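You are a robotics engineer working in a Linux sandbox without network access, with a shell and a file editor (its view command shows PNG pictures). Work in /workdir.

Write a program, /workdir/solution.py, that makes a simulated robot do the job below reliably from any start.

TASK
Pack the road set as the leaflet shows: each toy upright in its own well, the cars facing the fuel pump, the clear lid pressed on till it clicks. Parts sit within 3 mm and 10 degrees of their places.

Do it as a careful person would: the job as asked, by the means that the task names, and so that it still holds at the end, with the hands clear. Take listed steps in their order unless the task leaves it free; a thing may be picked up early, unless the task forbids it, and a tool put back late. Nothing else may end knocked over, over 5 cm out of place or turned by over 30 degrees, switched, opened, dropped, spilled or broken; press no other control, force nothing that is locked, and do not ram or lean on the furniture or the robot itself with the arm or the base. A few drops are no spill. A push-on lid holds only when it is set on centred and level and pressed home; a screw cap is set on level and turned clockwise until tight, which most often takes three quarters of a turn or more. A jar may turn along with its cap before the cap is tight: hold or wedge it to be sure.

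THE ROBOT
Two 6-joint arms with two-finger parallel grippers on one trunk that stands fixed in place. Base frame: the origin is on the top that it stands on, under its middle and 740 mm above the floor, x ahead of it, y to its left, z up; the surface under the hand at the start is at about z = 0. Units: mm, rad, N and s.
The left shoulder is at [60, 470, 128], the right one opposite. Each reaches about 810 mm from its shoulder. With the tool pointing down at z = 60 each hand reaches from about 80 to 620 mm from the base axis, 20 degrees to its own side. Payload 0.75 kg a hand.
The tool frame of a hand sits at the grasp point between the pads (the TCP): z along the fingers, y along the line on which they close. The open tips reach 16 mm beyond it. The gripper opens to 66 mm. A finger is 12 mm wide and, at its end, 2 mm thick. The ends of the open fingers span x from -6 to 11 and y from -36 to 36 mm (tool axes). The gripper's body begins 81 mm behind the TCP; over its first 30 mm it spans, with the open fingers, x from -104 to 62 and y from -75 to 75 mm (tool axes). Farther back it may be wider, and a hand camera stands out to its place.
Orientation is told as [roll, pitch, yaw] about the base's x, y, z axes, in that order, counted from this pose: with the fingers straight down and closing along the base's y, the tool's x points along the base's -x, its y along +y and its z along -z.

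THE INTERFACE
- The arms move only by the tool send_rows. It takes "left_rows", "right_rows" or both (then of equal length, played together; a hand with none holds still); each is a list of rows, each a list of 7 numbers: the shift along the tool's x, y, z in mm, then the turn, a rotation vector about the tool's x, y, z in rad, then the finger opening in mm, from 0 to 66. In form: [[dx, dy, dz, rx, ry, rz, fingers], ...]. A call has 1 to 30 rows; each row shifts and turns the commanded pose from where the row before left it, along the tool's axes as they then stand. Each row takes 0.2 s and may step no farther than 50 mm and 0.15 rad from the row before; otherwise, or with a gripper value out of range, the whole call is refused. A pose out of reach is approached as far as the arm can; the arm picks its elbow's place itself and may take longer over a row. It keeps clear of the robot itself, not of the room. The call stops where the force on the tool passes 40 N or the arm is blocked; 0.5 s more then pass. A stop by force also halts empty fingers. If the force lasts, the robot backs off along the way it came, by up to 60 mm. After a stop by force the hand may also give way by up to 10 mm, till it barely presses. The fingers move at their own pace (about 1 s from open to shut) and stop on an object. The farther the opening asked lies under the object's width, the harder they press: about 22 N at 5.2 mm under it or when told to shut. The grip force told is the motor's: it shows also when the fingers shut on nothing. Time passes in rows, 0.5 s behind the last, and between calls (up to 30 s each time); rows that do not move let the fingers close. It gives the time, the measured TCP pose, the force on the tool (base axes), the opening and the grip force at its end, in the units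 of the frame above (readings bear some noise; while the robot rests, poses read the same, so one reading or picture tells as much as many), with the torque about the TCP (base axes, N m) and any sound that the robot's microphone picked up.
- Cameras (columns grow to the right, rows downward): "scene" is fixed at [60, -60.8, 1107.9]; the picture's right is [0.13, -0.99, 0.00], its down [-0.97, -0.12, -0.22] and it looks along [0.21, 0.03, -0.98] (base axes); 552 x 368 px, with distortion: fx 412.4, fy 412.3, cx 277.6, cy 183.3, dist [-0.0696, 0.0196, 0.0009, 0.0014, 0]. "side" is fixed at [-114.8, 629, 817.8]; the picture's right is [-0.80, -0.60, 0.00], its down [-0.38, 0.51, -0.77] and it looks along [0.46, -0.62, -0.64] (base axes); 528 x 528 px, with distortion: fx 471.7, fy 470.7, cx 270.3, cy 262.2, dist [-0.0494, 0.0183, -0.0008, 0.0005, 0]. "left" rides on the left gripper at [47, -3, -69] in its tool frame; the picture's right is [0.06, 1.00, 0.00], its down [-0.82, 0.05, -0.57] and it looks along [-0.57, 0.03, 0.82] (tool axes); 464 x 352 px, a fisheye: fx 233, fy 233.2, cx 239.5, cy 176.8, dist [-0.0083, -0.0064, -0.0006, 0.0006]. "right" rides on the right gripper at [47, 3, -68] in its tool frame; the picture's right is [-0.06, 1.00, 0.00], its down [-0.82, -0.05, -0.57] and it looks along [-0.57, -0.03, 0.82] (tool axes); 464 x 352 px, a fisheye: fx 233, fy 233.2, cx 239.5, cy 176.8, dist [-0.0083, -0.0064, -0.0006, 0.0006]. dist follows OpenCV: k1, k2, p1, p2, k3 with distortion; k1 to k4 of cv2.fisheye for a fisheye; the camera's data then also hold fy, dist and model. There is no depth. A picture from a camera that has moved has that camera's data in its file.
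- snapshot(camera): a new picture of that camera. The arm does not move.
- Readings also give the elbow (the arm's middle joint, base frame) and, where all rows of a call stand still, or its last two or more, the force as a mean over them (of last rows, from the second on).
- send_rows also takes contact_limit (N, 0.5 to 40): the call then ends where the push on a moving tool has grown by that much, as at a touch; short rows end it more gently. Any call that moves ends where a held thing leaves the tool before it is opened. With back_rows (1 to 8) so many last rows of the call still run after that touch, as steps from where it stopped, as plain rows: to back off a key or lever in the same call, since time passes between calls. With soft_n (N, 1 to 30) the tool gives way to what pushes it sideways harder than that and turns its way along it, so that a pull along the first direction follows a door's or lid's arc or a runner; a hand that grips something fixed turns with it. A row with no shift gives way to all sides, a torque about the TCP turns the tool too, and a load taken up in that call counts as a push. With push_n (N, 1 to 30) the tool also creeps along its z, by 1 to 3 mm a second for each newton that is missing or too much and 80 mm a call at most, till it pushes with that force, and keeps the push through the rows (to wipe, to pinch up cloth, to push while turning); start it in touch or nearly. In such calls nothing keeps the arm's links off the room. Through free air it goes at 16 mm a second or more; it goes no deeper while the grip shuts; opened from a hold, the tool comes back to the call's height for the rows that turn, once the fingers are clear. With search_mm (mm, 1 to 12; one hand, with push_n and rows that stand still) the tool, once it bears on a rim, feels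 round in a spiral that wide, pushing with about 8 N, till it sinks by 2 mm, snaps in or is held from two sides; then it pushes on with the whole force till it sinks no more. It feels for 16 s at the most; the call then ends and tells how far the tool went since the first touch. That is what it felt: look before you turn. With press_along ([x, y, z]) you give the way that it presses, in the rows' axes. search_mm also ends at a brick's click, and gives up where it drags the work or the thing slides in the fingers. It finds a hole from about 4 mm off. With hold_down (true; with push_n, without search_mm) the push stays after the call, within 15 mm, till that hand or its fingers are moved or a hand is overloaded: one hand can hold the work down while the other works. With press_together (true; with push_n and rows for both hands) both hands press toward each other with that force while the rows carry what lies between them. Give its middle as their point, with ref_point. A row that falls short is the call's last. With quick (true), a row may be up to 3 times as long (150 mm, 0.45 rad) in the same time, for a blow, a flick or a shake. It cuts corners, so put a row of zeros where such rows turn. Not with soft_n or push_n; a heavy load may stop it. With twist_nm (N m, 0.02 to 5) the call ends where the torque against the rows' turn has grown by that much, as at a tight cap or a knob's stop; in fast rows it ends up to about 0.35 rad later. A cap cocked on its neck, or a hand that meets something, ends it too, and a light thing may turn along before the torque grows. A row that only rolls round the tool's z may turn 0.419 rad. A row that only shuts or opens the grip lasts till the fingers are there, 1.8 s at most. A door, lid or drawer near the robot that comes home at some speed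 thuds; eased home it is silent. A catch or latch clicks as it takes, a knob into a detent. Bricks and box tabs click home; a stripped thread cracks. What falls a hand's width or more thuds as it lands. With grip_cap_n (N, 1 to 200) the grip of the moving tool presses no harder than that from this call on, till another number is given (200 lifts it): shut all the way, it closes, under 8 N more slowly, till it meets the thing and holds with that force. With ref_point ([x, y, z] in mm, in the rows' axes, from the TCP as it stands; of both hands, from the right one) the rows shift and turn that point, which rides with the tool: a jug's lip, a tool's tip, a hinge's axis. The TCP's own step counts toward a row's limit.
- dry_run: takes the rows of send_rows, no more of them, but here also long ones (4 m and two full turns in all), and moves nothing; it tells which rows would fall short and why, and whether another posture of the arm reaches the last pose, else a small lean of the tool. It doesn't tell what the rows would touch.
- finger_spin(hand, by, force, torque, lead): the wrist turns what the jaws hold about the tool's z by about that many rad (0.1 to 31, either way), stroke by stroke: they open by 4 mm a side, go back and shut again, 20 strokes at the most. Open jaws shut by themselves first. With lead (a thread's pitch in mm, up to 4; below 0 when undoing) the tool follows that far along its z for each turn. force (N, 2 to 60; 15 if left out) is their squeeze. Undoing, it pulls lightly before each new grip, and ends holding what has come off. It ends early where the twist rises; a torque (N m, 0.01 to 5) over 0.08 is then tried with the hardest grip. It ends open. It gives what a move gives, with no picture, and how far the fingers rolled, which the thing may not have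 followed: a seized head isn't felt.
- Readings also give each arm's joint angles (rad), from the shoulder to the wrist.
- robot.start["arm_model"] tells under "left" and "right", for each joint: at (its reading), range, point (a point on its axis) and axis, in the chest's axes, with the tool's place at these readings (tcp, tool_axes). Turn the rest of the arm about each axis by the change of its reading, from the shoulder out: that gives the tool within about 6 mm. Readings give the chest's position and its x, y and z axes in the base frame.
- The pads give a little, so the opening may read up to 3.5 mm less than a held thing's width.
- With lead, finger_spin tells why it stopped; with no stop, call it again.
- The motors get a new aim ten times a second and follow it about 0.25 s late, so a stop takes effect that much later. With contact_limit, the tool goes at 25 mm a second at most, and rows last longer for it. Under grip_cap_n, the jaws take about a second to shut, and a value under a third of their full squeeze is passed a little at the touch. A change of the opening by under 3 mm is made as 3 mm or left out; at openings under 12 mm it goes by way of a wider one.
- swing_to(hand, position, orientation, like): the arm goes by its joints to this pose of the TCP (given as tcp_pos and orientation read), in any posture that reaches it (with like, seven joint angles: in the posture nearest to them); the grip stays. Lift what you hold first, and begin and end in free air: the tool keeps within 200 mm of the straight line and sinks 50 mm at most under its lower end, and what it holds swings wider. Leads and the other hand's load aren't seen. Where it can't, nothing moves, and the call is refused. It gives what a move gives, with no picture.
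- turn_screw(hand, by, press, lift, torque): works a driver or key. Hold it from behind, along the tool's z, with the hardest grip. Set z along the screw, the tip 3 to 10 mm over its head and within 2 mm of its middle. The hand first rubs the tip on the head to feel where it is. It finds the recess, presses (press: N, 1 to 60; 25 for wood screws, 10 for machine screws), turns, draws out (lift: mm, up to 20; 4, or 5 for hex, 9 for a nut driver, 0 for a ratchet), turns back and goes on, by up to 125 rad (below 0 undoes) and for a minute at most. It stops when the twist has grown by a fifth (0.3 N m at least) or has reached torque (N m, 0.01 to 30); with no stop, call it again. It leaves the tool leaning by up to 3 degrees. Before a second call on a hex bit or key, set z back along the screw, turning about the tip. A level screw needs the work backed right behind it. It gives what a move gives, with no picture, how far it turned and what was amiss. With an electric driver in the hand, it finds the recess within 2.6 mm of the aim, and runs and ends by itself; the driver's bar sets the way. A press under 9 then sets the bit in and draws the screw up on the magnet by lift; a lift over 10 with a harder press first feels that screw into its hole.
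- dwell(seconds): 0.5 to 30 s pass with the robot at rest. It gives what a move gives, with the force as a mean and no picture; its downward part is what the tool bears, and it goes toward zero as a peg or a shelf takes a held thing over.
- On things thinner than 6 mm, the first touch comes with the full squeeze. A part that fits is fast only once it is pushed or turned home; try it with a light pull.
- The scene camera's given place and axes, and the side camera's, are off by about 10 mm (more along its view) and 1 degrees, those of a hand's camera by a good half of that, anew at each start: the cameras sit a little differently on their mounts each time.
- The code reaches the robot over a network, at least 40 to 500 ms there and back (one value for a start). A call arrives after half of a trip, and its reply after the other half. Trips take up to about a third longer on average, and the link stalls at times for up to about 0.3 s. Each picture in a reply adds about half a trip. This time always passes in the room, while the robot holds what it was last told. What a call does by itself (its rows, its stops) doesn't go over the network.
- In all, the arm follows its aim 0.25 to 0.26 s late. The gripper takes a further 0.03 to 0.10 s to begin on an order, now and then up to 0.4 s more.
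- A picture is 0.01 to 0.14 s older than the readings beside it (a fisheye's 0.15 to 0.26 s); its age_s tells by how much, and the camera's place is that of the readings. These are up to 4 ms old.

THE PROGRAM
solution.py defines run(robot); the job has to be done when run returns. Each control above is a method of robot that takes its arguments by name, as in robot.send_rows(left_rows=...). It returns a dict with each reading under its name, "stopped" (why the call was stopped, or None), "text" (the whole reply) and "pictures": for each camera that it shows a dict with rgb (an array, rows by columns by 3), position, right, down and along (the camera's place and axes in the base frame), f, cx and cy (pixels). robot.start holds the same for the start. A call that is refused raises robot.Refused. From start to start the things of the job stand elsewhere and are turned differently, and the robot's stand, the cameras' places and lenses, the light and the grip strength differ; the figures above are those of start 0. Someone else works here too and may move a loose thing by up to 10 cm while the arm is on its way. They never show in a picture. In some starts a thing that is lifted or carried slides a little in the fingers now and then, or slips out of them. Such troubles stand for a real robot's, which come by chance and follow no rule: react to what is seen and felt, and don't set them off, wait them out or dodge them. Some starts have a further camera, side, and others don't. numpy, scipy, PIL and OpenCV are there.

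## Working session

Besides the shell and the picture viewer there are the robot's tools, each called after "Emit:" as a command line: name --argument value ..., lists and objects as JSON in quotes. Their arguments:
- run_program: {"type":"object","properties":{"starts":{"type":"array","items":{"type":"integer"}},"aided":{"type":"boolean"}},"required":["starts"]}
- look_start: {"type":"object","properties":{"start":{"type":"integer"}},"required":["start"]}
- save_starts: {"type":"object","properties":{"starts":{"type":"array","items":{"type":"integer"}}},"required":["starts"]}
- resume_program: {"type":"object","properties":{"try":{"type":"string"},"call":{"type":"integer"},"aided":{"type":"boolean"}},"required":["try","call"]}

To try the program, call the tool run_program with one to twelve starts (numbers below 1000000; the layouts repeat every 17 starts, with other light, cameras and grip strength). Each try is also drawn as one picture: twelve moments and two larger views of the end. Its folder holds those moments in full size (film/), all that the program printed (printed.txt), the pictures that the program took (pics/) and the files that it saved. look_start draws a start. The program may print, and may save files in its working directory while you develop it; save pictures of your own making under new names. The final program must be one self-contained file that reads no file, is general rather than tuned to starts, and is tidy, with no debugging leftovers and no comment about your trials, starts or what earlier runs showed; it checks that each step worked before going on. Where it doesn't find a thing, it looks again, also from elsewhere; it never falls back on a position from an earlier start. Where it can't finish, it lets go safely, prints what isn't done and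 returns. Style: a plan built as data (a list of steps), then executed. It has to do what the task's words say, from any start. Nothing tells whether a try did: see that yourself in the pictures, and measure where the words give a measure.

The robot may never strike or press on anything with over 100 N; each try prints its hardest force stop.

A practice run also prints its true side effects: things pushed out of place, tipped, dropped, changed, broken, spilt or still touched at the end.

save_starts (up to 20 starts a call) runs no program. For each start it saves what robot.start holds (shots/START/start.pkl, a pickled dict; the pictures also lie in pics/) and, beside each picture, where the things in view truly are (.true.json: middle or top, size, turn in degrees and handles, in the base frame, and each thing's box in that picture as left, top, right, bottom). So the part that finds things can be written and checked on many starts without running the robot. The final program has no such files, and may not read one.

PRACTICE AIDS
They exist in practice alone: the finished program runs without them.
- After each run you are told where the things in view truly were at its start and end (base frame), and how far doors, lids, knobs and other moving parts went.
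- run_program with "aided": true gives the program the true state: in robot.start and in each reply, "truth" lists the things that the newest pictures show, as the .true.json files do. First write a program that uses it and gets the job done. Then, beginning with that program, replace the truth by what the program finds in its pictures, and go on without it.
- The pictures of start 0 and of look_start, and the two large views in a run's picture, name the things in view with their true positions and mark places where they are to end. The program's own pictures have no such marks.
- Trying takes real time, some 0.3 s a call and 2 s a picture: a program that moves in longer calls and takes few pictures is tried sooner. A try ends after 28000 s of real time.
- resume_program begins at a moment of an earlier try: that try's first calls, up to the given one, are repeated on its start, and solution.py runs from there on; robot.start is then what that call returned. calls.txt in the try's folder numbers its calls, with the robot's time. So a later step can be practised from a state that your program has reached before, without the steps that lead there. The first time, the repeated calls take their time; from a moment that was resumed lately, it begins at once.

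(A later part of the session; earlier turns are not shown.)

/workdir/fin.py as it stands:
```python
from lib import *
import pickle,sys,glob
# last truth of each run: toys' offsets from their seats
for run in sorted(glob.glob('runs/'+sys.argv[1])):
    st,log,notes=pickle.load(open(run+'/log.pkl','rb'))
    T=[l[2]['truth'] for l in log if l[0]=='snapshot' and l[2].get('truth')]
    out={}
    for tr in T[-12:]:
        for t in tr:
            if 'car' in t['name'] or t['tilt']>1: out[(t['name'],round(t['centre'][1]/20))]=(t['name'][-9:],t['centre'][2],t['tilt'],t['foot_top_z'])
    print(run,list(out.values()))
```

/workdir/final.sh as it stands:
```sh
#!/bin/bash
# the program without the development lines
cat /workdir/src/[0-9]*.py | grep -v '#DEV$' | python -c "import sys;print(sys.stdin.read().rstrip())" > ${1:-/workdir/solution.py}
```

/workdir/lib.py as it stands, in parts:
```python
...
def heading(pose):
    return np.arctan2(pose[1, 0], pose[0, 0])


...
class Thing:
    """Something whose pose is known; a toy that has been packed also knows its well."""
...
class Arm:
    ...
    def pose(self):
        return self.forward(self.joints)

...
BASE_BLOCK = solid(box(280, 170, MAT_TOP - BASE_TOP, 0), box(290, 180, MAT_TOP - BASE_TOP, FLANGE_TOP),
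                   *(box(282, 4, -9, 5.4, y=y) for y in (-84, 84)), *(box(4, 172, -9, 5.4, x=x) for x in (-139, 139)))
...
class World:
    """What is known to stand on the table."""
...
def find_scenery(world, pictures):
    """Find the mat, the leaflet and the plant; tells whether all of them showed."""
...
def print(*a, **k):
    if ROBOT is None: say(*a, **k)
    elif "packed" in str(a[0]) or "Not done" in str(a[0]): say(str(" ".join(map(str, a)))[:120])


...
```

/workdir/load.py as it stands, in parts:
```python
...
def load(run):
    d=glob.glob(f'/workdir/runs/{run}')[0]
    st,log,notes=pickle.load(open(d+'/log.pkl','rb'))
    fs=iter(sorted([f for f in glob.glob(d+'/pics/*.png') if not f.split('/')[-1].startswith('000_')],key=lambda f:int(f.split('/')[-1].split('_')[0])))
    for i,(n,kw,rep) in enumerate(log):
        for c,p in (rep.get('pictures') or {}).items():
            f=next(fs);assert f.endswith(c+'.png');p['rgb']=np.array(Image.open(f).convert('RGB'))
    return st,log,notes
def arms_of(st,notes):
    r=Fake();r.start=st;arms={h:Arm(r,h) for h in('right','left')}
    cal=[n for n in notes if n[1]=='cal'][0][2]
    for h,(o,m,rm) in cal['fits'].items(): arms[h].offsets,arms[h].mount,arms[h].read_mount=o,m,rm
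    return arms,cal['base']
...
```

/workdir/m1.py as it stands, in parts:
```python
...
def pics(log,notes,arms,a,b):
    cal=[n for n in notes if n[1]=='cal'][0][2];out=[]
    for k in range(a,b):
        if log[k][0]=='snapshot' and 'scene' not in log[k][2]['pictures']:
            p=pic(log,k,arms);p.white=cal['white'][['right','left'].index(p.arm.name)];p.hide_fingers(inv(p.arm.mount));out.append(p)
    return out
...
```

Emit:
run_program --starts '[264,120,174,318,336,354,372,390,1001,1009,1017,1025]' --aided true

```text
start 264: the program ran to its end; ended at 1048 s after 538 calls; force stops 0; side effects: none; picture: runs/020_start264/film.png
truly, at the start (base frame, mm): road set base middle [354.0, -30.0, 20.0], turned -90.0 degrees; traffic cone middle [494.0, -192.0, 31.0], turned 20.0 degrees; traffic cone middle [476.0, -349.0, 31.0], turned 126.0 degrees; traffic cone middle [425.0, -366.0, 31.0], turned 165.0 degrees; traffic cone middle [458.0, -475.0, 31.0], turned -47.0 degrees; stop sign middle [494.0, -143.0, 37.0], turned -1.0 degrees; arrow sign middle [328.0, -288.0, 37.0], turned -70.0 degrees; road barrier middle [395.0, -232.0, 28.0], turned -11.0 degrees; toy drum middle [384.0, -303.0, 28.0], turned 136.0 degrees; road barrier middle [310.0, -387.0, 28.0], turned 93.0 degrees; toy drum middle [393.0, -478.0, 28.0], turned -144.0 degrees; traffic light middle [342.0, -441.0, 39.0], turned 161.0 degrees; little red car middle [184.0, -115.0, 24.0], turned 159.0 degrees; little blue car middle [113.0, -20.0, 15.0], turned 126.0 degrees; little green car middle [144.0, -220.0, 13.0], turned -104.0 degrees; fuel pump middle [237.0, -386.0, 37.0], turned 89.0 degrees
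truly, at the end (base frame, mm): road set base middle [354.0, -31.0, 20.0], turned -90.0 degrees; traffic cone middle [408.0, -140.0, 35.0], turned 177.0 degrees; traffic cone middle [408.0, 80.0, 35.0], turned -89.0 degrees; traffic cone middle [407.0, 36.0, 35.0], turned -90.0 degrees; traffic cone middle [409.0, -97.0, 35.0], turned -180.0 degrees; stop sign middle [407.0, -9.0, 41.0], turned 90.0 degrees; arrow sign middle [408.0, -52.0, 41.0], turned 90.0 degrees; road barrier middle [353.0, -129.0, 32.0], turned 90.0 degrees; toy drum middle [353.0, -76.0, 32.0], turned -163.0 degrees; road barrier middle [354.0, 67.0, 32.0], turned -90.0 degrees; toy drum middle [354.0, 13.0, 32.0], turned 118.0 degrees; traffic light middle [355.0, -30.0, 43.0], turned 0.0 degrees; little red car middle [300.0, 68.0, 28.0], turned -89.0 degrees; little blue car middle [299.0, -4.0, 28.0], turned -90.0 degrees; little green car middle [299.0, -78.0, 28.0], turned -89.0 degrees; fuel pump middle [301.0, -140.0, 41.0], turned 90.0 degrees
The set is packed and the lid has clicked home.

start 120: the program ran to its end; ended at 1033 s after 514 calls; force stops 0; side effects: none; picture: runs/020_start120/film.png
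truly, at the start (base frame, mm): road set base middle [354.0, 20.0, 20.0], turned -90.0 degrees; traffic cone middle [496.0, -103.0, 31.0], turned -97.0 degrees; traffic cone middle [328.0, -360.0, 31.0], turned 1.0 degrees; traffic cone middle [466.0, -445.0, 27.0], turned -129.0 degrees; traffic cone middle [454.0, -384.0, 31.0], turned -75.0 degrees; stop sign middle [442.0, -164.0, 37.0], turned -63.0 degrees; arrow sign middle [423.0, -316.0, 37.0], turned 153.0 degrees; road barrier middle [339.0, -194.0, 28.0], turned 77.0 degrees; toy drum middle [300.0, -458.0, 13.0], turned -5.0 degrees; road barrier middle [304.0, -295.0, 28.0], turned -84.0 degrees; toy drum middle [395.0, -235.0, 28.0], turned -21.0 degrees; traffic light middle [357.0, -322.0, 39.0], turned 163.0 degrees; little red car middle [169.0, -335.0, 21.0], turned -61.0 degrees; little blue car middle [204.0, -89.0, 24.0], turned -22.0 degrees; little green car middle [186.0, -34.0, 24.0], turned -5.0 degrees; fuel pump middle [253.0, -331.0, 37.0], turned 168.0 degrees
truly, at the end (base frame, mm): road set base middle [352.0, 19.0, 20.0], turned -90.0 degrees; traffic cone middle [407.0, -46.0, 35.0], turned -90.0 degrees; traffic cone middle [406.0, 86.0, 35.0], turned 0.0 degrees; traffic cone middle [405.0, 130.0, 35.0], turned 1.0 degrees; traffic cone middle [407.0, -90.0, 35.0], turned 0.0 degrees; stop sign middle [406.0, 41.0, 41.0], turned 90.0 degrees; arrow sign middle [405.0, -3.0, 41.0], turned -90.0 degrees; road barrier middle [353.0, -78.0, 32.0], turned 91.0 degrees; toy drum middle [352.0, -26.0, 32.0], turned 170.0 degrees; road barrier middle [352.0, 118.0, 32.0], turned 90.0 degrees; toy drum middle [351.0, 63.0, 32.0], turned -61.0 degrees; traffic light middle [353.0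, 20.0, 43.0], turned 0.0 degrees; little red car middle [297.0, 117.0, 28.0], turned -89.0 degrees; little blue car middle [298.0, 44.0, 28.0], turned -89.0 degrees; little green car middle [299.0, -27.0, 28.0], turned -89.0 degrees; fuel pump middle [299.0, -91.0, 41.0], turned -89.0 degrees
The set is packed and the lid has clicked home.

start 174: the program ran to its end; ended at 939 s after 464 calls; force stops 0; side effects: none; picture: runs/020_start174/film.png
truly, at the start (base frame, mm): road set base middle [354.0, 20.0, 20.0], turned -90.0 degrees; traffic cone middle [408.0, -190.0, 31.0], turned -7.0 degrees; traffic cone middle [406.0, -317.0, 31.0], turned -19.0 degrees; traffic cone middle [382.0, -378.0, 31.0], turned -112.0 degrees; traffic cone middle [466.0, -341.0, 31.0], turned 118.0 degrees; stop sign middle [487.0, 80.0, 37.0], turned 63.0 degrees; arrow sign middle [472.0, -265.0, 37.0], turned -178.0 degrees; road barrier middle [343.0, -209.0, 28.0], turned -78.0 degrees; toy drum middle [506.0, -466.0, 13.0], turned 12.0 degrees; road barrier middle [304.0, -295.0, 28.0], turned -84.0 degrees; toy drum middle [382.0, -269.0, 28.0], turned -58.0 degrees; traffic light middle [414.0, -424.0, 39.0], turned -122.0 degrees; little red car middle [97.0, -215.0, 15.0], turned -14.0 degrees; little blue car middle [191.0, -176.0, 24.0], turned 50.0 degrees; little green car middle [122.0, -19.0, 15.0], turned -97.0 degrees; fuel pump middle [217.0, -483.0, 11.0], turned -119.0 degrees
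truly, at the end (base frame, mm): road set base middle [354.0, 19.0, 20.0], turned -90.0 degrees; traffic cone middle [407.0, -48.0, 35.0], turned 90.0 degrees; traffic cone middle [408.0, 130.0, 35.0], turned 91.0 degrees; traffic cone middle [408.0, 86.0, 35.0], turned 0.0 degrees; traffic cone middle [408.0, -91.0, 35.0], turned -90.0 degrees; stop sign middle [408.0, 42.0, 41.0], turned 89.0 degrees; arrow sign middle [407.0, -4.0, 41.0], turned -90.0 degrees; road barrier middle [353.0, -79.0, 32.0], turned -90.0 degrees; toy drum middle [353.0, -24.0, 32.0], turned 159.0 degrees; road barrier middle [354.0, 118.0, 32.0], turned -90.0 degrees; toy drum middle [354.0, 63.0, 32.0], turned 120.0 degrees; traffic light middle [353.0, 20.0, 43.0], turned 180.0 degrees; little red car middle [300.0, 118.0, 28.0], turned -90.0 degrees; little blue car middle [300.0, 46.0, 28.0], turned -90.0 degrees; little green car middle [299.0, -27.0, 28.0], turned -90.0 degrees; fuel pump middle [300.0, -91.0, 41.0], turned -90.0 degrees
The set is packed and the lid has clicked home.

start 318: the program ran to its end; ended at 1049 s after 482 calls; force stops 0; side effects: none; picture: runs/020_start318/film.png
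truly, at the start (base frame, mm): road set base middle [341.0, 16.0, 20.0], turned -90.0 degrees; traffic cone middle [471.0, -73.0, 31.0], turned -169.0 degrees; traffic cone middle [454.0, -322.0, 31.0], turned 151.0 degrees; traffic cone middle [511.0, -262.0, 22.0], turned -176.0 degrees; traffic cone middle [425.0, -370.0, 31.0], turned -48.0 degrees; stop sign middle [391.0, -168.0, 37.0], turned 165.0 degrees; arrow sign middle [458.0, -425.0, 37.0], turned 21.0 degrees; road barrier middle [300.0, -211.0, 28.0], turned -48.0 degrees; toy drum middle [406.0, -318.0, 28.0], turned -72.0 degrees; road barrier middle [350.0, -312.0, 28.0], turned -38.0 degrees; toy drum middle [330.0, -464.0, 13.0], turned -179.0 degrees; traffic light middle [305.0, -365.0, 39.0], turned 129.0 degrees; little red car middle [210.0, -377.0, 24.0], turned 55.0 degrees; little blue car middle [184.0, -97.0, 24.0], turned 101.0 degrees; little green car middle [131.0, -267.0, 15.0], turned 24.0 degrees; fuel pump middle [295.0, -481.0, 8.0], turned 39.0 degrees
truly, at the end (base frame, mm): road set base middle [341.0, 15.0, 20.0], turned -90.0 degrees; traffic cone middle [396.0, 125.0, 35.0], turned -92.0 degrees; traffic cone middle [394.0, -52.0, 35.0], turned -90.0 degrees; traffic cone middle [394.0, -95.0, 35.0], turned -2.0 degrees; traffic cone middle [396.0, 82.0, 35.0], turned 90.0 degrees; stop sign middle [395.0, 37.0, 41.0], turned -90.0 degrees; arrow sign middle [394.0, -6.0, 41.0], turned 90.0 degrees; road barrier middle [341.0, 113.0, 32.0], turned -90.0 degrees; toy drum middle [341.0, 60.0, 32.0], turned 70.0 degrees; road barrier middle [339.0, -84.0, 32.0], turned 90.0 degrees; toy drum middle [340.0, -28.0, 32.0], turned -34.0 degrees; traffic light middle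 [340.0, 16.0, 43.0], turned 0.0 degrees; little red car middle [288.0, 114.0, 28.0], turned -91.0 degrees; little blue car middle [287.0, 42.0, 28.0], turned -90.0 degrees; little green car middle [286.0, -31.0, 28.0], turned -90.0 degrees; fuel pump middle [285.0, -94.0, 41.0], turned 89.0 degrees
The set is packed and the lid has clicked home.

start 336: the program ran to its end; ended at 921 s after 504 calls; force stops 0; side effects: none; picture: runs/020_start336/film.png
truly, at the start (base frame, mm): road set base middle [358.0, 87.0, 20.0], turned -9.0 degrees; traffic cone middle [474.0, -65.0, 31.0], turned 117.0 degrees; traffic cone middle [352.0, -219.0, 31.0], turned -89.0 degrees; traffic cone middle [473.0, -215.0, 31.0], turned 19.0 degrees; traffic cone middle [420.0, -259.0, 31.0], turned 126.0 degrees; stop sign middle [476.0, -140.0, 37.0], turned 85.0 degrees; arrow sign middle [513.0, -384.0, 28.0], turned 56.0 degrees; road barrier middle [301.0, -120.0, 28.0], turned -12.0 degrees; toy drum middle [356.0, -281.0, 28.0], turned -177.0 degrees; road barrier middle [312.0, -297.0, 28.0], turned -105.0 degrees; toy drum middle [412.0, -185.0, 28.0], turned -15.0 degrees; traffic light middle [496.0, -273.0, 39.0], turned -112.0 degrees; little red car middle [184.0, -251.0, 24.0], turned 83.0 degrees; little blue car middle [90.0, -109.0, 15.0], turned 118.0 degrees; little green car middle [142.0, 0.0, 15.0], turned 31.0 degrees; fuel pump middle [186.0, -148.0, 37.0], turned 155.0 degrees
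truly, at the end (base frame, mm): road set base middle [357.0, 86.0, 20.0], turned -8.0 degrees; traffic cone middle [474.0, 122.0, 35.0], turned 172.0 degrees; traffic cone middle [299.0, 149.0, 35.0], turned -98.0 degrees; traffic cone middle [255.0, 155.0, 35.0], turned 172.0 degrees; traffic cone middle [431.0, 129.0, 35.0], turned 83.0 degrees; stop sign middle [344.0, 142.0, 41.0], turned 171.0 degrees; arrow sign middle [386.0, 137.0, 41.0], turned 172.0 degrees; road barrier middle [454.0, 72.0, 32.0], turned -8.0 degrees; toy drum middle [315.0, 92.0, 32.0], turned 100.0 degrees; road barrier middle [261.0, 100.0, 32.0], turned -8.0 degrees; toy drum middle [400.0, 79.0, 32.0], turned 33.0 degrees; traffic light middle [356.0, 85.0, 43.0], turned -8.0 degrees; little red car middle [252.0, 46.0, 28.0], turned -9.0 degrees; little blue car middle [323.0, 37.0, 28.0], turned -8.0 degrees; little green car middle [395.0, 25.0, 28.0], turned -8.0 degrees; fuel pump middle [458.0, 16.0, 41.0], turned -9.0 degrees
The set is packed and the lid has clicked home.

start 354: the program ran to its end; ended at 853 s after 430 calls; force stops 0; side effects: none; picture: runs/020_start354/film.png
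truly, at the start (base frame, mm): road set base middle [354.0, 20.0, 20.0], turned -90.0 degrees; traffic cone middle [477.0, 59.0, 31.0], turned -24.0 degrees; traffic cone middle [434.0, -262.0, 31.0], turned -144.0 degrees; traffic cone middle [397.0, -338.0, 31.0], turned -97.0 degrees; traffic cone middle [473.0, -425.0, 31.0], turned 120.0 degrees; stop sign middle [492.0, -2.0, 37.0], turned -176.0 degrees; arrow sign middle [467.0, -376.0, 37.0], turned 138.0 degrees; road barrier middle [311.0, -232.0, 28.0], turned -158.0 degrees; toy drum middle [495.0, -248.0, 28.0], turned 157.0 degrees; road barrier middle [316.0, -427.0, 28.0], turned -175.0 degrees; toy drum middle [369.0, -243.0, 28.0], turned 120.0 degrees; traffic light middle [295.0, -354.0, 39.0], turned -54.0 degrees; little red car middle [239.0, -256.0, 24.0], turned -81.0 degrees; little blue car middle [72.0, -315.0, 15.0], turned 113.0 degrees; little green car middle [184.0, 53.0, 24.0], turned -111.0 degrees; fuel pump middle [142.0, -204.0, 8.0], turned -33.0 degrees
truly, at the end (base frame, mm): road set base middle [353.0, 19.0, 20.0], turned -90.0 degrees; traffic cone middle [408.0, 129.0, 35.0], turned 0.0 degrees; traffic cone middle [407.0, -91.0, 35.0], turned -90.0 degrees; traffic cone middle [407.0, -48.0, 35.0], turned 180.0 degrees; traffic cone middle [407.0, 85.0, 35.0], turned 90.0 degrees; stop sign middle [407.0, 40.0, 41.0], turned -90.0 degrees; arrow sign middle [406.0, -4.0, 41.0], turned -90.0 degrees; road barrier middle [352.0, -79.0, 32.0], turned -90.0 degrees; toy drum middle [352.0, -26.0, 32.0], turned 88.0 degrees; road barrier middle [353.0, 117.0, 32.0], turned 90.0 degrees; toy drum middle [352.0, 62.0, 32.0], turned 66.0 degrees; traffic light middle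 [353.0, 19.0, 43.0], turned 180.0 degrees; little red car middle [300.0, 117.0, 28.0], turned -90.0 degrees; little blue car middle [299.0, 45.0, 28.0], turned -91.0 degrees; little green car middle [298.0, -28.0, 28.0], turned -90.0 degrees; fuel pump middle [297.0, -91.0, 41.0], turned 90.0 degrees
The set is packed and the lid has clicked home.

start 372: the program ran to its end; ended at 938 s after 470 calls; force stops 0; side effects: none; picture: runs/020_start372/film.png
truly, at the start (base frame, mm): road set base middle [386.0, 39.0, 20.0], turned -93.0 degrees; traffic cone middle [454.0, -180.0, 31.0], turned -102.0 degrees; traffic cone middle [375.0, -444.0, 22.0], turned -92.0 degrees; traffic cone middle [456.0, -256.0, 31.0], turned 165.0 degrees; traffic cone middle [402.0, -266.0, 31.0], turned -89.0 degrees; stop sign middle [358.0, -149.0, 37.0], turned 34.0 degrees; arrow sign middle [363.0, -240.0, 37.0], turned -174.0 degrees; road barrier middle [304.0, -200.0, 28.0], turned -96.0 degrees; toy drum middle [476.0, -413.0, 28.0], turned -96.0 degrees; road barrier middle [333.0, -327.0, 28.0], turned 72.0 degrees; toy drum middle [390.0, -317.0, 28.0], turned -98.0 degrees; traffic light middle [493.0, -327.0, 39.0], turned -83.0 degrees; little red car middle [121.0, 33.0, 15.0], turned -92.0 degrees; little blue car middle [50.0, -318.0, 15.0], turned 99.0 degrees; little green car middle [229.0, -10.0, 24.0], turned -162.0 degrees; fuel pump middle [143.0, -263.0, 8.0], turned -92.0 degrees
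truly, at the end (base frame, mm): road set base middle [385.0, 39.0, 20.0], turned -93.0 degrees; traffic cone middle [442.0, 102.0, 35.0], turned -3.0 degrees; traffic cone middle [445.0, 146.0, 35.0], turned -3.0 degrees; traffic cone middle [433.0, -73.0, 35.0], turned -3.0 degrees; traffic cone middle [435.0, -29.0, 35.0], turned -93.0 degrees; stop sign middle [440.0, 59.0, 41.0], turned 87.0 degrees; arrow sign middle [438.0, 14.0, 41.0], turned 87.0 degrees; road barrier middle [380.0, -60.0, 32.0], turned -93.0 degrees; toy drum middle [383.0, -5.0, 32.0], turned -79.0 degrees; road barrier middle [390.0, 136.0, 32.0], turned 86.0 degrees; toy drum middle [387.0, 83.0, 32.0], turned -129.0 degrees; traffic light middle [385.0, 40.0, 43.0], turned -3.0 degrees; little red car middle [336.0, 140.0, 28.0], turned -93.0 degrees; little blue car middle [332.0, 68.0, 28.0], turned -93.0 degrees; little green car middle [328.0, -3.0, 28.0], turned -93.0 degrees; fuel pump middle [324.0, -67.0, 41.0], turned 87.0 degrees
The set is packed and the lid has clicked home.

start 390: the program ran to its end; ended at 1067 s after 470 calls; force stops 0; side effects: none; picture: runs/020_start390/film.png
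truly, at the start (base frame, mm): road set base middle [354.0, 20.0, 20.0], turned -90.0 degrees; traffic cone middle [480.0, 66.0, 31.0], turned 63.0 degrees; traffic cone middle [374.0, -266.0, 31.0], turned 17.0 degrees; traffic cone middle [490.0, -340.0, 31.0], turned 12.0 degrees; traffic cone middle [486.0, -408.0, 31.0], turned 89.0 degrees; stop sign middle [487.0, -29.0, 37.0], turned 179.0 degrees; arrow sign middle [498.0, -259.0, 37.0], turned -74.0 degrees; road barrier middle [379.0, -219.0, 28.0], turned 6.0 degrees; toy drum middle [336.0, -377.0, 28.0], turned 148.0 degrees; road barrier middle [398.0, -314.0, 28.0], turned -176.0 degrees; toy drum middle [399.0, -352.0, 28.0], turned 4.0 degrees; traffic light middle [443.0, -380.0, 39.0], turned 163.0 degrees; little red car middle [146.0, -276.0, 13.0], turned 111.0 degrees; little blue car middle [257.0, -170.0, 24.0], turned -23.0 degrees; little green car middle [142.0, 0.0, 15.0], turned 27.0 degrees; fuel pump middle [71.0, -180.0, 28.0], turned 18.0 degrees
truly, at the end (base frame, mm): road set base middle [354.0, 20.0, 20.0], turned -90.0 degrees; traffic cone middle [408.0, 130.0, 35.0], turned 89.0 degrees; traffic cone middle [409.0, -46.0, 35.0], turned -180.0 degrees; traffic cone middle [407.0, -91.0, 35.0], turned 180.0 degrees; traffic cone middle [407.0, 85.0, 35.0], turned 89.0 degrees; stop sign middle [407.0, 41.0, 41.0], turned -90.0 degrees; arrow sign middle [408.0, -3.0, 41.0], turned 89.0 degrees; road barrier middle [355.0, 117.0, 32.0], turned 90.0 degrees; toy drum middle [354.0, 64.0, 32.0], turned 85.0 degrees; road barrier middle [354.0, -79.0, 32.0], turned -90.0 degrees; toy drum middle [353.0, -25.0, 32.0], turned -105.0 degrees; traffic light middle [353.0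, 20.0, 43.0], turned -180.0 degrees; little red car middle [299.0, 119.0, 28.0], turned -90.0 degrees; little blue car middle [299.0, 45.0, 28.0], turned -90.0 degrees; little green car middle [300.0, -26.0, 28.0], turned -89.0 degrees; fuel pump middle [301.0, -90.0, 41.0], turned 90.0 degrees
The set is packed and the lid has clicked home.

start 1001: the program ran to its end; ended at 975 s after 471 calls; force stops 0; side effects: none; picture: runs/020_start1001/film.png
truly, at the start (base frame, mm): road set base middle [386.0, 39.0, 20.0], turned -93.0 degrees; traffic cone middle [454.0, -180.0, 31.0], turned -102.0 degrees; traffic cone middle [375.0, -444.0, 22.0], turned -92.0 degrees; traffic cone middle [456.0, -256.0, 31.0], turned 165.0 degrees; traffic cone middle [402.0, -266.0, 31.0], turned -89.0 degrees; stop sign middle [358.0, -149.0, 37.0], turned 34.0 degrees; arrow sign middle [363.0, -240.0, 37.0], turned -174.0 degrees; road barrier middle [304.0, -200.0, 28.0], turned -96.0 degrees; toy drum middle [476.0, -413.0, 28.0], turned -96.0 degrees; road barrier middle [333.0, -327.0, 28.0], turned 72.0 degrees; toy drum middle [390.0, -317.0, 28.0], turned -98.0 degrees; traffic light middle [493.0, -327.0, 39.0], turned -83.0 degrees; little red car middle [121.0, 33.0, 15.0], turned -92.0 degrees; little blue car middle [50.0, -318.0, 15.0], turned 99.0 degrees; little green car middle [229.0, -10.0, 24.0], turned -162.0 degrees; fuel pump middle [143.0, -263.0, 8.0], turned -92.0 degrees
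truly, at the end (base frame, mm): road set base middle [385.0, 38.0, 20.0], turned -93.0 degrees; traffic cone middle [442.0, 101.0, 35.0], turned -3.0 degrees; traffic cone middle [445.0, 146.0, 35.0], turned -3.0 degrees; traffic cone middle [434.0, -74.0, 35.0], turned -3.0 degrees; traffic cone middle [435.0, -29.0, 35.0], turned -93.0 degrees; stop sign middle [440.0, 57.0, 41.0], turned 87.0 degrees; arrow sign middle [439.0, 13.0, 41.0], turned -93.0 degrees; road barrier middle [380.0, -60.0, 32.0], turned -93.0 degrees; toy drum middle [382.0, -6.0, 32.0], turned -69.0 degrees; road barrier middle [390.0, 136.0, 32.0], turned 86.0 degrees; toy drum middle [387.0, 82.0, 32.0], turned -124.0 degrees; traffic light middle [385.0, 39.0, 43.0], turned -2.0 degrees; little red car middle [336.0, 140.0, 28.0], turned -94.0 degrees; little blue car middle [333.0, 66.0, 28.0], turned -93.0 degrees; little green car middle [329.0, -4.0, 28.0], turned -93.0 degrees; fuel pump middle [325.0, -68.0, 41.0], turned 87.0 degrees
The set is packed and the lid has clicked home.

start 1009: the program ran to its end; ended at 993 s after 492 calls; force stops 0; side effects: none; picture: runs/020_start1009/film.png
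truly, at the start (base frame, mm): road set base middle [354.0, 20.0, 20.0], turned -90.0 degrees; traffic cone middle [476.0, -26.0, 31.0], turned -112.0 degrees; traffic cone middle [513.0, -422.0, 22.0], turned 90.0 degrees; traffic cone middle [441.0, -469.0, 9.0], turned -159.0 degrees; traffic cone middle [479.0, -350.0, 31.0], turned 11.0 degrees; stop sign middle [441.0, -216.0, 37.0], turned 31.0 degrees; arrow sign middle [379.0, -248.0, 37.0], turned -81.0 degrees; road barrier middle [341.0, -184.0, 28.0], turned -172.0 degrees; toy drum middle [359.0, -346.0, 28.0], turned 120.0 degrees; road barrier middle [304.0, -329.0, 28.0], turned 108.0 degrees; toy drum middle [302.0, -259.0, 28.0], turned -154.0 degrees; traffic light middle [329.0, -410.0, 39.0], turned -113.0 degrees; little red car middle [88.0, -302.0, 15.0], turned -96.0 degrees; little blue car middle [178.0, -303.0, 24.0], turned 146.0 degrees; little green car middle [188.0, -162.0, 24.0], turned 66.0 degrees; fuel pump middle [93.0, -227.0, 28.0], turned 27.0 degrees
truly, at the end (base frame, mm): road set base middle [354.0, 19.0, 20.0], turned -90.0 degrees; traffic cone middle [409.0, 129.0, 35.0], turned -90.0 degrees; traffic cone middle [407.0, 85.0, 35.0], turned 90.0 degrees; traffic cone middle [408.0, -90.0, 35.0], turned -90.0 degrees; traffic cone middle [408.0, -46.0, 35.0], turned 90.0 degrees; stop sign middle [408.0, 41.0, 41.0], turned 89.0 degrees; arrow sign middle [407.0, -4.0, 41.0], turned 90.0 degrees; road barrier middle [354.0, -80.0, 32.0], turned -91.0 degrees; toy drum middle [354.0, -26.0, 32.0], turned -172.0 degrees; road barrier middle [355.0, 118.0, 32.0], turned -90.0 degrees; toy drum middle [354.0, 64.0, 32.0], turned 147.0 degrees; traffic light middle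 [353.0, 18.0, 43.0], turned -91.0 degrees; little red car middle [301.0, 118.0, 28.0], turned -90.0 degrees; little blue car middle [300.0, 46.0, 28.0], turned -90.0 degrees; little green car middle [300.0, -26.0, 28.0], turned -90.0 degrees; fuel pump middle [299.0, -90.0, 41.0], turned 90.0 degrees
The set is packed and the lid has clicked home.

start 1017: the program ran to its end; ended at 781 s after 429 calls; force stops 0; side effects: none; picture: runs/020_start1017/film.png
truly, at the start (base frame, mm): road set base middle [354.0, 20.0, 20.0], turned -90.0 degrees; traffic cone middle [477.0, 59.0, 31.0], turned -24.0 degrees; traffic cone middle [434.0, -262.0, 31.0], turned -144.0 degrees; traffic cone middle [397.0, -338.0, 31.0], turned -97.0 degrees; traffic cone middle [473.0, -425.0, 31.0], turned 120.0 degrees; stop sign middle [492.0, -2.0, 37.0], turned -176.0 degrees; arrow sign middle [467.0, -376.0, 37.0], turned 138.0 degrees; road barrier middle [311.0, -232.0, 28.0], turned -158.0 degrees; toy drum middle [495.0, -248.0, 28.0], turned 157.0 degrees; road barrier middle [316.0, -427.0, 28.0], turned -175.0 degrees; toy drum middle [369.0, -243.0, 28.0], turned 120.0 degrees; traffic light middle [295.0, -354.0, 39.0], turned -54.0 degrees; little red car middle [239.0, -256.0, 24.0], turned -81.0 degrees; little blue car middle [72.0, -315.0, 15.0], turned 113.0 degrees; little green car middle [184.0, 53.0, 24.0], turned -111.0 degrees; fuel pump middle [142.0, -204.0, 8.0], turned -33.0 degrees
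truly, at the end (base frame, mm): road set base middle [353.0, 19.0, 20.0], turned -90.0 degrees; traffic cone middle [407.0, 129.0, 35.0], turned 1.0 degrees; traffic cone middle [408.0, -90.0, 35.0], turned -90.0 degrees; traffic cone middle [407.0, -46.0, 35.0], turned -180.0 degrees; traffic cone middle [407.0, 86.0, 35.0], turned 91.0 degrees; stop sign middle [406.0, 40.0, 41.0], turned -90.0 degrees; arrow sign middle [407.0, -2.0, 41.0], turned -90.0 degrees; road barrier middle [354.0, -78.0, 32.0], turned -90.0 degrees; toy drum middle [353.0, -24.0, 32.0], turned 156.0 degrees; road barrier middle [353.0, 118.0, 32.0], turned 90.0 degrees; toy drum middle [353.0, 63.0, 32.0], turned -76.0 degrees; traffic light middle [353.0, 19.0, 43.0], turned -180.0 degrees; little red car middle [298.0, 116.0, 28.0], turned -90.0 degrees; little blue car middle [298.0, 44.0, 28.0], turned -90.0 degrees; little green car middle [299.0, -27.0, 28.0], turned -89.0 degrees; fuel pump middle [299.0, -92.0, 41.0], turned 90.0 degrees
The set is packed and the lid has clicked home.

start 1025: the program ran to its end; ended at 854 s after 454 calls; force stops 0; side effects: none; picture: runs/020_start1025/film.png
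truly, at the start (base frame, mm): road set base middle [354.0, 20.0, 20.0], turned -90.0 degrees; traffic cone middle [486.0, -67.0, 31.0], turned 19.0 degrees; traffic cone middle [454.0, -248.0, 31.0], turned -93.0 degrees; traffic cone middle [454.0, -316.0, 31.0], turned -84.0 degrees; traffic cone middle [467.0, -422.0, 31.0], turned 69.0 degrees; stop sign middle [347.0, -159.0, 37.0], turned 43.0 degrees; arrow sign middle [359.0, -347.0, 37.0], turned -81.0 degrees; road barrier middle [482.0, 25.0, 28.0], turned -91.0 degrees; toy drum middle [379.0, -294.0, 28.0], turned -118.0 degrees; road barrier middle [462.0, -364.0, 28.0], turned 173.0 degrees; toy drum middle [390.0, -414.0, 28.0], turned 49.0 degrees; traffic light middle [335.0, -391.0, 39.0], turned 128.0 degrees; little red car middle [106.0, -215.0, 15.0], turned 90.0 degrees; little blue car middle [189.0, -422.0, 24.0], turned -122.0 degrees; little green car middle [91.0, 62.0, 15.0], turned 129.0 degrees; fuel pump middle [185.0, -270.0, 37.0], turned -31.0 degrees
truly, at the end (base frame, mm): road set base middle [354.0, 20.0, 20.0], turned -90.0 degrees; traffic cone middle [408.0, 130.0, 35.0], turned 88.0 degrees; traffic cone middle [408.0, -45.0, 35.0], turned -90.0 degrees; traffic cone middle [408.0, -89.0, 35.0], turned 89.0 degrees; traffic cone middle [409.0, 87.0, 35.0], turned 90.0 degrees; stop sign middle [409.0, 42.0, 41.0], turned -91.0 degrees; arrow sign middle [409.0, -2.0, 41.0], turned 89.0 degrees; road barrier middle [353.0, 118.0, 32.0], turned -90.0 degrees; toy drum middle [355.0, -24.0, 32.0], turned -55.0 degrees; road barrier middle [354.0, -77.0, 32.0], turned 90.0 degrees; toy drum middle [355.0, 64.0, 32.0], turned -2.0 degrees; traffic light middle [354.0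, 21.0, 43.0], turned 0.0 degrees; little red car middle [299.0, 117.0, 28.0], turned -90.0 degrees; little blue car middle [300.0, 47.0, 28.0], turned -91.0 degrees; little green car middle [299.0, -25.0, 28.0], turned -90.0 degrees; fuel pump middle [300.0, -89.0, 41.0], turned 90.0 degrees
The set is packed and the lid has clicked home.
```

```bash
cd /workdir && export OMP_NUM_THREADS=1; ./final.sh; python fin.py '020*' | grep -c "180"; python su.py '020*' | cut -c1-260; python mg.py '020*' | tail -8
```

```text
0
runs/020_start1001 transfers 17 staged 1
  172 cone r ro-0 [-1.2 2.9 12.1|0 1 0] [-1.1 3.5 11.7|1 0 -0] [1.1 0.0 4.9|0 -1 -0] IN
     449 stock min cone:0.59 traffic light:0.59 cone:0.61 missing []
  449 lid l ro-10 h h [-0.8 -0.3 0.2|-0 0 0] press:snap
runs/020_start1009 transfers 19 staged 2
  248 traffic r ro-7
     257 !! the right arm was stopped: stopped in row 9 (right hand): the held thing left the tool; th
     472 stock min traffic light:0.50 cone:0.52 drum:0.55 missing []
  472 lid l ro-10 h h [-0.0 0.1 0.3|0 0 0] press:snap
runs/020_start1017 transfers 16 staged 0
     407 stock min traffic light:0.40 drum:0.57 cone:0.58 missing []
  407 lid l ro-10 h h [-0.0 0.2 0.1|-0 -0 0] press:snap
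runs/020_start1025 transfers 17 staged 1
     428 stock min traffic light:0.46 cone:0.59 cone:0.60 missing []
  428 lid l ro-10 h h h [-0.7 -0.0 0.3|-0 0 0] press:snap
runs/020_start120 transfers 19 staged 1
  171 stop si r ro-22
     178 !! the right arm was stopped: stopped in row 3 (right hand): the held thing left the tool; th
  252 traffic r ro-7 [0.2 0.9 2.0|0 -1 -0] IN
     271 !! the traffic light does not sit in its well
  382 blue ca r ro-7
     390 !! the fingers missed the blue car
  403 blue ca l ro-7 [0.2 -0.1 4.4|0 0 0] [0.1 0.5 2.4|0 2 -0] IN
     492 stock min drum:0.51 fuel pump:0.62 cone:0.63 missing []
  492 lid l ro10 h h [1.3 0.7 -0.4|0 -1 -0] press:snap
runs/020_start174 transfers 18 staged 1
  96 cone r ro37
     101 !! the cone is not where it was
     444 stock min traffic light:0.43 drum:0.50 drum:0.54 missing []
  444 lid l ro10 h h [0.6 0.3 0.1|0 -0 0] press:snap
runs/020_start264 transfers 17 staged 1
     96 !! the mat, the leaflet or the plant does not show
     142 !! the mat, the leaflet or the plant does not show
     516 stock min cone:0.52 traffic light:0.54 cone:0.61 missing []
  516 lid l ro-20 h h [-0.1 -0.3 0.5|0 -0 -0] press:snap
runs/020_start318 transfers 19 staged 2
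  115 cone r ro30 [-1.5 3.4 11.7|0 0 0] [0.7 -0.5 2.9|-0 -0 0] IN
  309 drum r ro-15
     312 !! the drum is not where it was
     460 stock min traffic light:0.49 drum:0.51 drum:0.53 missing []
  460 lid l ro10 h h h [0.4 0.3 0.3|-0 -0 -0] press:snap
runs/020_start336 transfers 21 staged 4
  115 cone r ro45 [0.4 2.0 8.0|1 0 0] [0.3 2.0 2.7|0 1 0] IN
  266 traffic r ro-30
     272 !! the traffic light is not where it was
  318 drum r ro-0 STAGE
     321 !! the drum is not where it was
     484 stock min traffic light:0.52 drum:0.56 cone:0.62 missing []
  484 lid l ro-0 h h [-0.2 -0.2 0.3|-0 1 0] press:snap
runs/020_start354 transfers 16 staged 0
     406 stock min traffic light:0.56 drum:0.59 cone:0.62 missing []
  406 lid l ro-10 h h h [-0.1 0.1 0.3|-0 0 0] press:snap
runs/020_start372 transfers 18 staged 1
  368 green c l ro-0
     373 !! the green car is not where it was
     450 stock min traffic light:0.47 cone:0.48 drum:0.51 missing []
  450 lid l ro-10 h h [-0.0 0.3 -0.4|-0 -0 -0] press:snap
runs/020_start390 transfers 18 staged 2
     448 stock min drum:0.52 cone:0.56 cone:0.57 missing []
  448 lid l ro10 h h [1.0 0.6 -0.4|0 -1 -0] press:snap
('red car', True, True) 13 [0.54 0.56 0.65 0.79 0.82]
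('stop sign', True, False) 12 [0.56 0.57 0.58 0.72 0.83]
('stop sign', True, True) 15 [0.65 0.65 0.66 0.74 0.82]
('traffic light', True, False) 11 [0.24 0.25 0.32 0.46 0.8 ]
('traffic light', True, True) 13 [0.4  0.41 0.43 0.5  0.65]
('020_start1009', 271, 'cone', True, np.float64(0.22), np.float64(0.9), 2, [407.0, 85.0, 35.0], 0, array([412.,  84.,  36.]))
('020_start120', 271, 'traffic light', True, np.float64(0.24), np.float64(0.8), 1, [353.0, 20.0, 43.0], 0, array([348.,  19.,  43.]))
[0.6  0.67 0.71 0.76 0.79 0.91]
```

```bash
cd /workdir && export OMP_NUM_THREADS=1; python n1.py 020_start120 378 410 'blue car'; python n1.py 020_start174 94 116 cone | cut -c1-250; python n1.py 020_start318 305 325 drum| cut -c1-250;  python n1.py 020_start336 262 332 drum 'traffic light'| cut -c1-250; python n1.py 020_start372 366 386 'green car'| cut -c1-250
cat > sc1.py <<'E'
from m1 import *
import lib
from multiprocessing import Pool
def surveys(run):
    st,log,notes=load(run);arms,base=arms_of(st,notes)
    a=[n[0] for n in notes if n[1]=='cal'][-1];b=[n[0] for n in notes if n[1]=='stock'][0]
    P=pics(log,notes,arms,a,b)
    for k in range(0,len(P)-13,14):
        w=World(list(arms.values()));w.base=Thing('base',BASE_BLOCK,base);yield w,P[k:k+14]
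def one(run):
    out=[]
    for w,P in surveys(run):
        S=[];old=lib.refine
        def spy(*a,**k):
            r=old(*a,**k);S.append(round(float(r[1]),2));return r
        lib.refine=spy;ok=find_scenery(w,P);lib.refine=old
        m=w.mat.pose[:2,3]
        out.append(f"{run} {ok} {S} mat {m.round()} "+' '.join(f"{t.name} {(t.pose[:2,3]-m).round()} {np.degrees(heading(t.pose)):.0f}" for t in w.fixtures[3:]))
    return '\n'.join(out)
if __name__=='__main__':
    with Pool(2) as pool:
        for s in pool.imap(one,[r[5:] for a in sys.argv[1:] for r in sorted(glob.glob('runs/'+a))]): print(s,flush=True)
E
python sc1.py '020*' '018*' '015*'
```

```text
382 PLAN blue car right w21.2 c4.1 W tool (293,43,47) y [1. 0. 0.]
387 track blue car (202,-91,24) t0 m0.69  T(204,-89,24) t0 y-22
389 at (203,-91,43) miss [ 2.3 -0.5  1.2]
390 grip 25.2 want 21.2
390 !! the fingers missed the blue car
403 stock ['blue car (200,-92,25) t0 T(203,-90,24) t0 y-21'] missing [] []
403 PLAN blue car left w21.2 c4.3 W tool (293,53,47) y [-1. -0.  0.]
406 track blue car (201,-91,24) t0 m0.60  T(203,-90,24) t0 y-21
408 at (192,-88,43) miss [ 0.5 -0.4 -1.2]
409 grip 21.2 want 21.2
96 stock ['cone (376,-374,34) t0 T(382,-378,31) t0 y-112', 'cone (400,-313,34) t0 T(406,-317,31) t0 y-19', 'cone (401,-186,33) t0 T(408,-190,31) t0 y-7', 'cone (460,-337,33) t0 T(466,-341,31) t0 y118'] missing [] []
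96 PLAN cone right w14.6 c6.7 W tool (398,129,51) y [-0.9  0.5  0. ]
101 track cone (374,-167,33) t0 m-0.29  T(422,-262,31) t0 y-7
101 !! the cone is not where it was
111 track cone (401,-313,34) t0 m0.63  T(406,-317,31) t0 y-19
111 track cone (411,-193,33) t0 m-0.28  T(422,-262,31) t0 y-7
111 track cone (461,-337,33) t0 m0.66  T(466,-341,31) t0 y118
111 stock ['cone (376,-374,34) t0 T(382,-378,31) t0 y-112', 'cone (401,-313,34) t0 T(406,-317,31) t0 y-19', 'cone (461,-337,33) t0 T(466,-341,31) t0 y118', 'cone (416,-258,32) t0 T(422,-262,31) t0 y-7'] missing [] []
111 PLAN cone right w14.6 c7.1 W tool (399,130,51) y [-0.9  0.5  0. ]
114 track cone (401,-313,34) t1 m0.51  T(406,-317,31) t0 y-19
116 at (397,-308,49) miss [-0.3 -0.2  0.2]
309 PLAN drum right w25.6 c4.1 W tool (342,52,50) y [ 1. -0.  0.]
312 track drum (404,-320,29) t0 m-0.31  T(429,-254,28) t0 y-75
312 !! the drum is not where it was
318 track drum (405,-318,29) t0 m-0.29  T(429,-254,28) t0 y-75
318 stock ['drum (327,-464,13) t90 T(330,-464,13) t90 y-179', 'drum (429,-255,28) t0 T(429,-254,28) t0 y-75'] missing [] []
318 PLAN drum right w25.6 c4.1 W tool (344,51,50) y [ 1. -0.  0.]
321 track drum (429,-255,29) t0 m0.71  T(429,-254,28) t0 y-75
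323 at (425,-250,46) miss [-0.  -0.7  0.8]
324 grip 24.5 want 25.6
266 PLAN traffic light right w15.0 c5.4 W tool (356,78,65) y [ 1.  -0.2  0. ]
272 track traffic light (498,-272,40) t0 m0.23  T(496,-273,39) t0 y-112
272 !! the traffic light is not where it was
278 track drum (357,-279,28) t0 m0.51  T(356,-281,28) t0 y-177
278 track traffic light (497,-272,40) t0 m0.63  T(496,-273,39) t0 y-112
278 stock ['drum (411,-184,29) t0 T(412,-185,28) t0 y-15', 'drum (357,-279,28) t0 T(356,-281,28) t0 y-177', 'traffic light (497,-272,40) t0 T(496,-273,39) t0 y-112'] missing [] []
278 PLAN traffic light right w15.0 c5.4 W tool (358,78,65) y [ 1.  -0.1  0. ]
282 track traffic light (497,-272,40) t0 m0.29  T(496,-273,39) t0 y-112
284 at (488,-268,61) miss [-0.8 -1.3 -0.8]
285 grip 13.9 want 15.0
292 held traffic light (366,79,74) t21 m0.56  T(367,77,73) t20 y-7
295 held traffic light (357,87,47) t0 m0.72  T(357,86,47) t1 y-9
299 PLAN barrier right w52.0 c5.8 W tool (260,102,57) y [-1.   0.1  0. ]
304 at (313,-296,53) miss [ 0.1  0.9 -0.2]
305 grip 50.8 want 52.0
318 PLAN drum right w25.6 c7.4 S tool (272,-83,47) y [0.9 0.5 0. ]
321 track drum (358,-278,28) t0 m-0.33  T(436,-338,28) t0 y173
321 !! the drum is not where it was
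331 track drum (413,-184,30) t1 m0.59  T(412,-185,28) t0 y-15
331 track drum (356,-278,28) t0 m-0.31  T(436,-338,28) t0 y173
331 stock ['drum (413,-184,30) t1 T(412,-185,28) t0 y-15', 'drum (437,-338,31) t4 T(436,-338,28) t0 y173'] missing [] []
331 PLAN drum right w25.6 c7.4 S tool (282,-83,47) y [0.9 0.5 0. ]
368 PLAN green car left w21.2 c3.8 W tool (329,-1,48) y [ 1. -0.  0.]
373 track green car (225,20,24) t0 m-0.16  T(239,45,24) t0 y-162
373 !! the green car is not where it was
384 track green car (231,24,24) t0 m-0.12  T(239,45,24) t0 y-162
384 stock ['green car (237,48,24) t0 T(239,45,24) t0 y-162'] missing [] []
384 PLAN green car left w21.2 c3.8 W tool (328,-2,48) y [ 1. -0.  0.]
020_start1001 True [0.69, 0.61, 0.53] mat [340.  -5.] leaflet [195. -37.] 1 plant [ 236. -331.] 7
020_start1009 True [0.62, 0.6, 0.51] mat [342.  -9.] leaflet [192.  -3.] -0 plant [ 233. -333.] 4
020_start1017 True [0.54, 0.52, 0.45] mat [341. -10.] leaflet [191.  -4.] -0 plant [ 232. -333.] 6
020_start1025 True [0.63, 0.65, 0.57] mat [341. -13.] leaflet [192.  -3.] -1 plant [ 232. -334.] 4
020_start120 True [0.64, 0.6, 0.53] mat [335.  -9.] leaflet [193. -18.] 1 plant [ 238. -329.] 8
020_start174 True [0.63, 0.54, 0.46] mat [332.  -5.] leaflet [193.  14.] 1 plant [ 236. -331.] 6
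020_start264 False [0.61, 0.55, 0.23] mat [338. -61.] leaflet [191.  -1.] -0 plant [ 261. -331.] 4
020_start264 False [0.61, 0.56, 0.23] mat [338. -61.] leaflet [192.  -1.] -0 plant [ 261. -331.] 4
020_start264 True [0.63, 0.56, 0.5] mat [338. -60.] leaflet [191.  -1.] -0 plant [ 234. -331.] -11
020_start318 True [0.69, 0.59, 0.58] mat [327. -14.] leaflet [200. -44.] -2 plant [ 247. -329.] 6
020_start336 True [0.49, 0.43, 0.44] mat [339.  44.] leaflet [196.  74.] -0 plant [ 237. -332.] -9
020_start354 True [0.63, 0.62, 0.57] mat [341. -10.] leaflet [192.  -2.] -1 plant [ 232. -333.] 5
020_start372 True [0.66, 0.56, 0.27] mat [339.  -5.] leaflet [195. -37.] 1 plant [ 251. -328.] -13
020_start390 True [0.61, 0.51, 0.44] mat [338.  -3.] leaflet [194.  16.] 0 plant [ 238. -331.] 12
018_start1 True [0.62, 0.55, 0.56] mat [336.  -9.] leaflet [193. -19.] 1 plant [ 238. -329.] 8
018_start10 True [0.64, 0.63, 0.53] mat [340. -14.] leaflet [192.  -2.] -0 plant [ 232. -334.] 2
018_start12 True [0.67, 0.6, 0.52] mat [326. -13.] leaflet [200. -45.] -1 plant [ 247. -329.] 9
018_start13 True [0.46, 0.46, 0.38] mat [339.  53.] leaflet [196.  65.] -0 plant [ 238. -340.] -10
018_start14 True [0.62, 0.59, 0.52] mat [341. -10.] leaflet [191.  -3.] -0 plant [ 232. -333.] 8
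018_start15 True [0.67, 0.52, 0.52] mat [340.  -6.] leaflet [193. -36.] 1 plant [ 236. -331.] -4
018_start3 True [0.59, 0.52, 0.53] mat [332. -10.] leaflet [192.   8.] -1 plant [ 234. -331.] 4
018_start5 True [0.65, 0.62, 0.54] mat [341. -13.] leaflet [192.  -3.] -1 plant [ 232. -334.] 4
018_start8 True [0.53, 0.55, 0.5] mat [334.  -5.] leaflet [195.  -6.] 1 plant [ 237. -330.] 8
018_start9 True [0.61, 0.54, 0.49] mat [338. -60.] leaflet [193.  -2.] 0 plant [ 236. -331.] -2
015_start10 True [0.57, 0.6, 0.47] mat [340. -14.] leaflet [192.  -3.] -0 plant [ 230. -334.] 2
015_start11 True [0.65, 0.64, 0.55] mat [340.  -8.] leaflet [191. -26.] -0 plant [ 236. -331.] 5
015_start13 True [0.5, 0.5, 0.49] mat [339.  44.] leaflet [197.  74.] 0 plant [ 237. -332.] 2
015_start14 True [0.59, 0.54, 0.5] mat [342. -11.] leaflet [192.  -3.] 0 plant [ 232. -333.] 4
015_start15 True [0.66, 0.56, 0.5] mat [340.  -6.] leaflet [195. -37.] 1 plant [ 236. -331.] -3
015_start16 True [0.57, 0.5, 0.46] mat [340.  -4.] leaflet [193.  16.] 0 plant [ 238. -331.] -6
015_start4 True [0.63, 0.53, 0.56] mat [332.  -5.] leaflet [194.  14.] 1 plant [ 236. -330.] 6
015_start6 True [0.55, 0.58, 0.41] mat [342.  -9.] leaflet [191.  -4.] -1 plant [ 232. -335.] 20
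015_start7 True [0.6, 0.55, 0.48] mat [338.  -9.] leaflet [184. -30.] 1 plant [ 234. -332.] 4
015_start9 True [0.6, 0.54, 0.49] mat [338. -61.] leaflet [191.  -0.] -0 plant [ 236. -330.] -1
```

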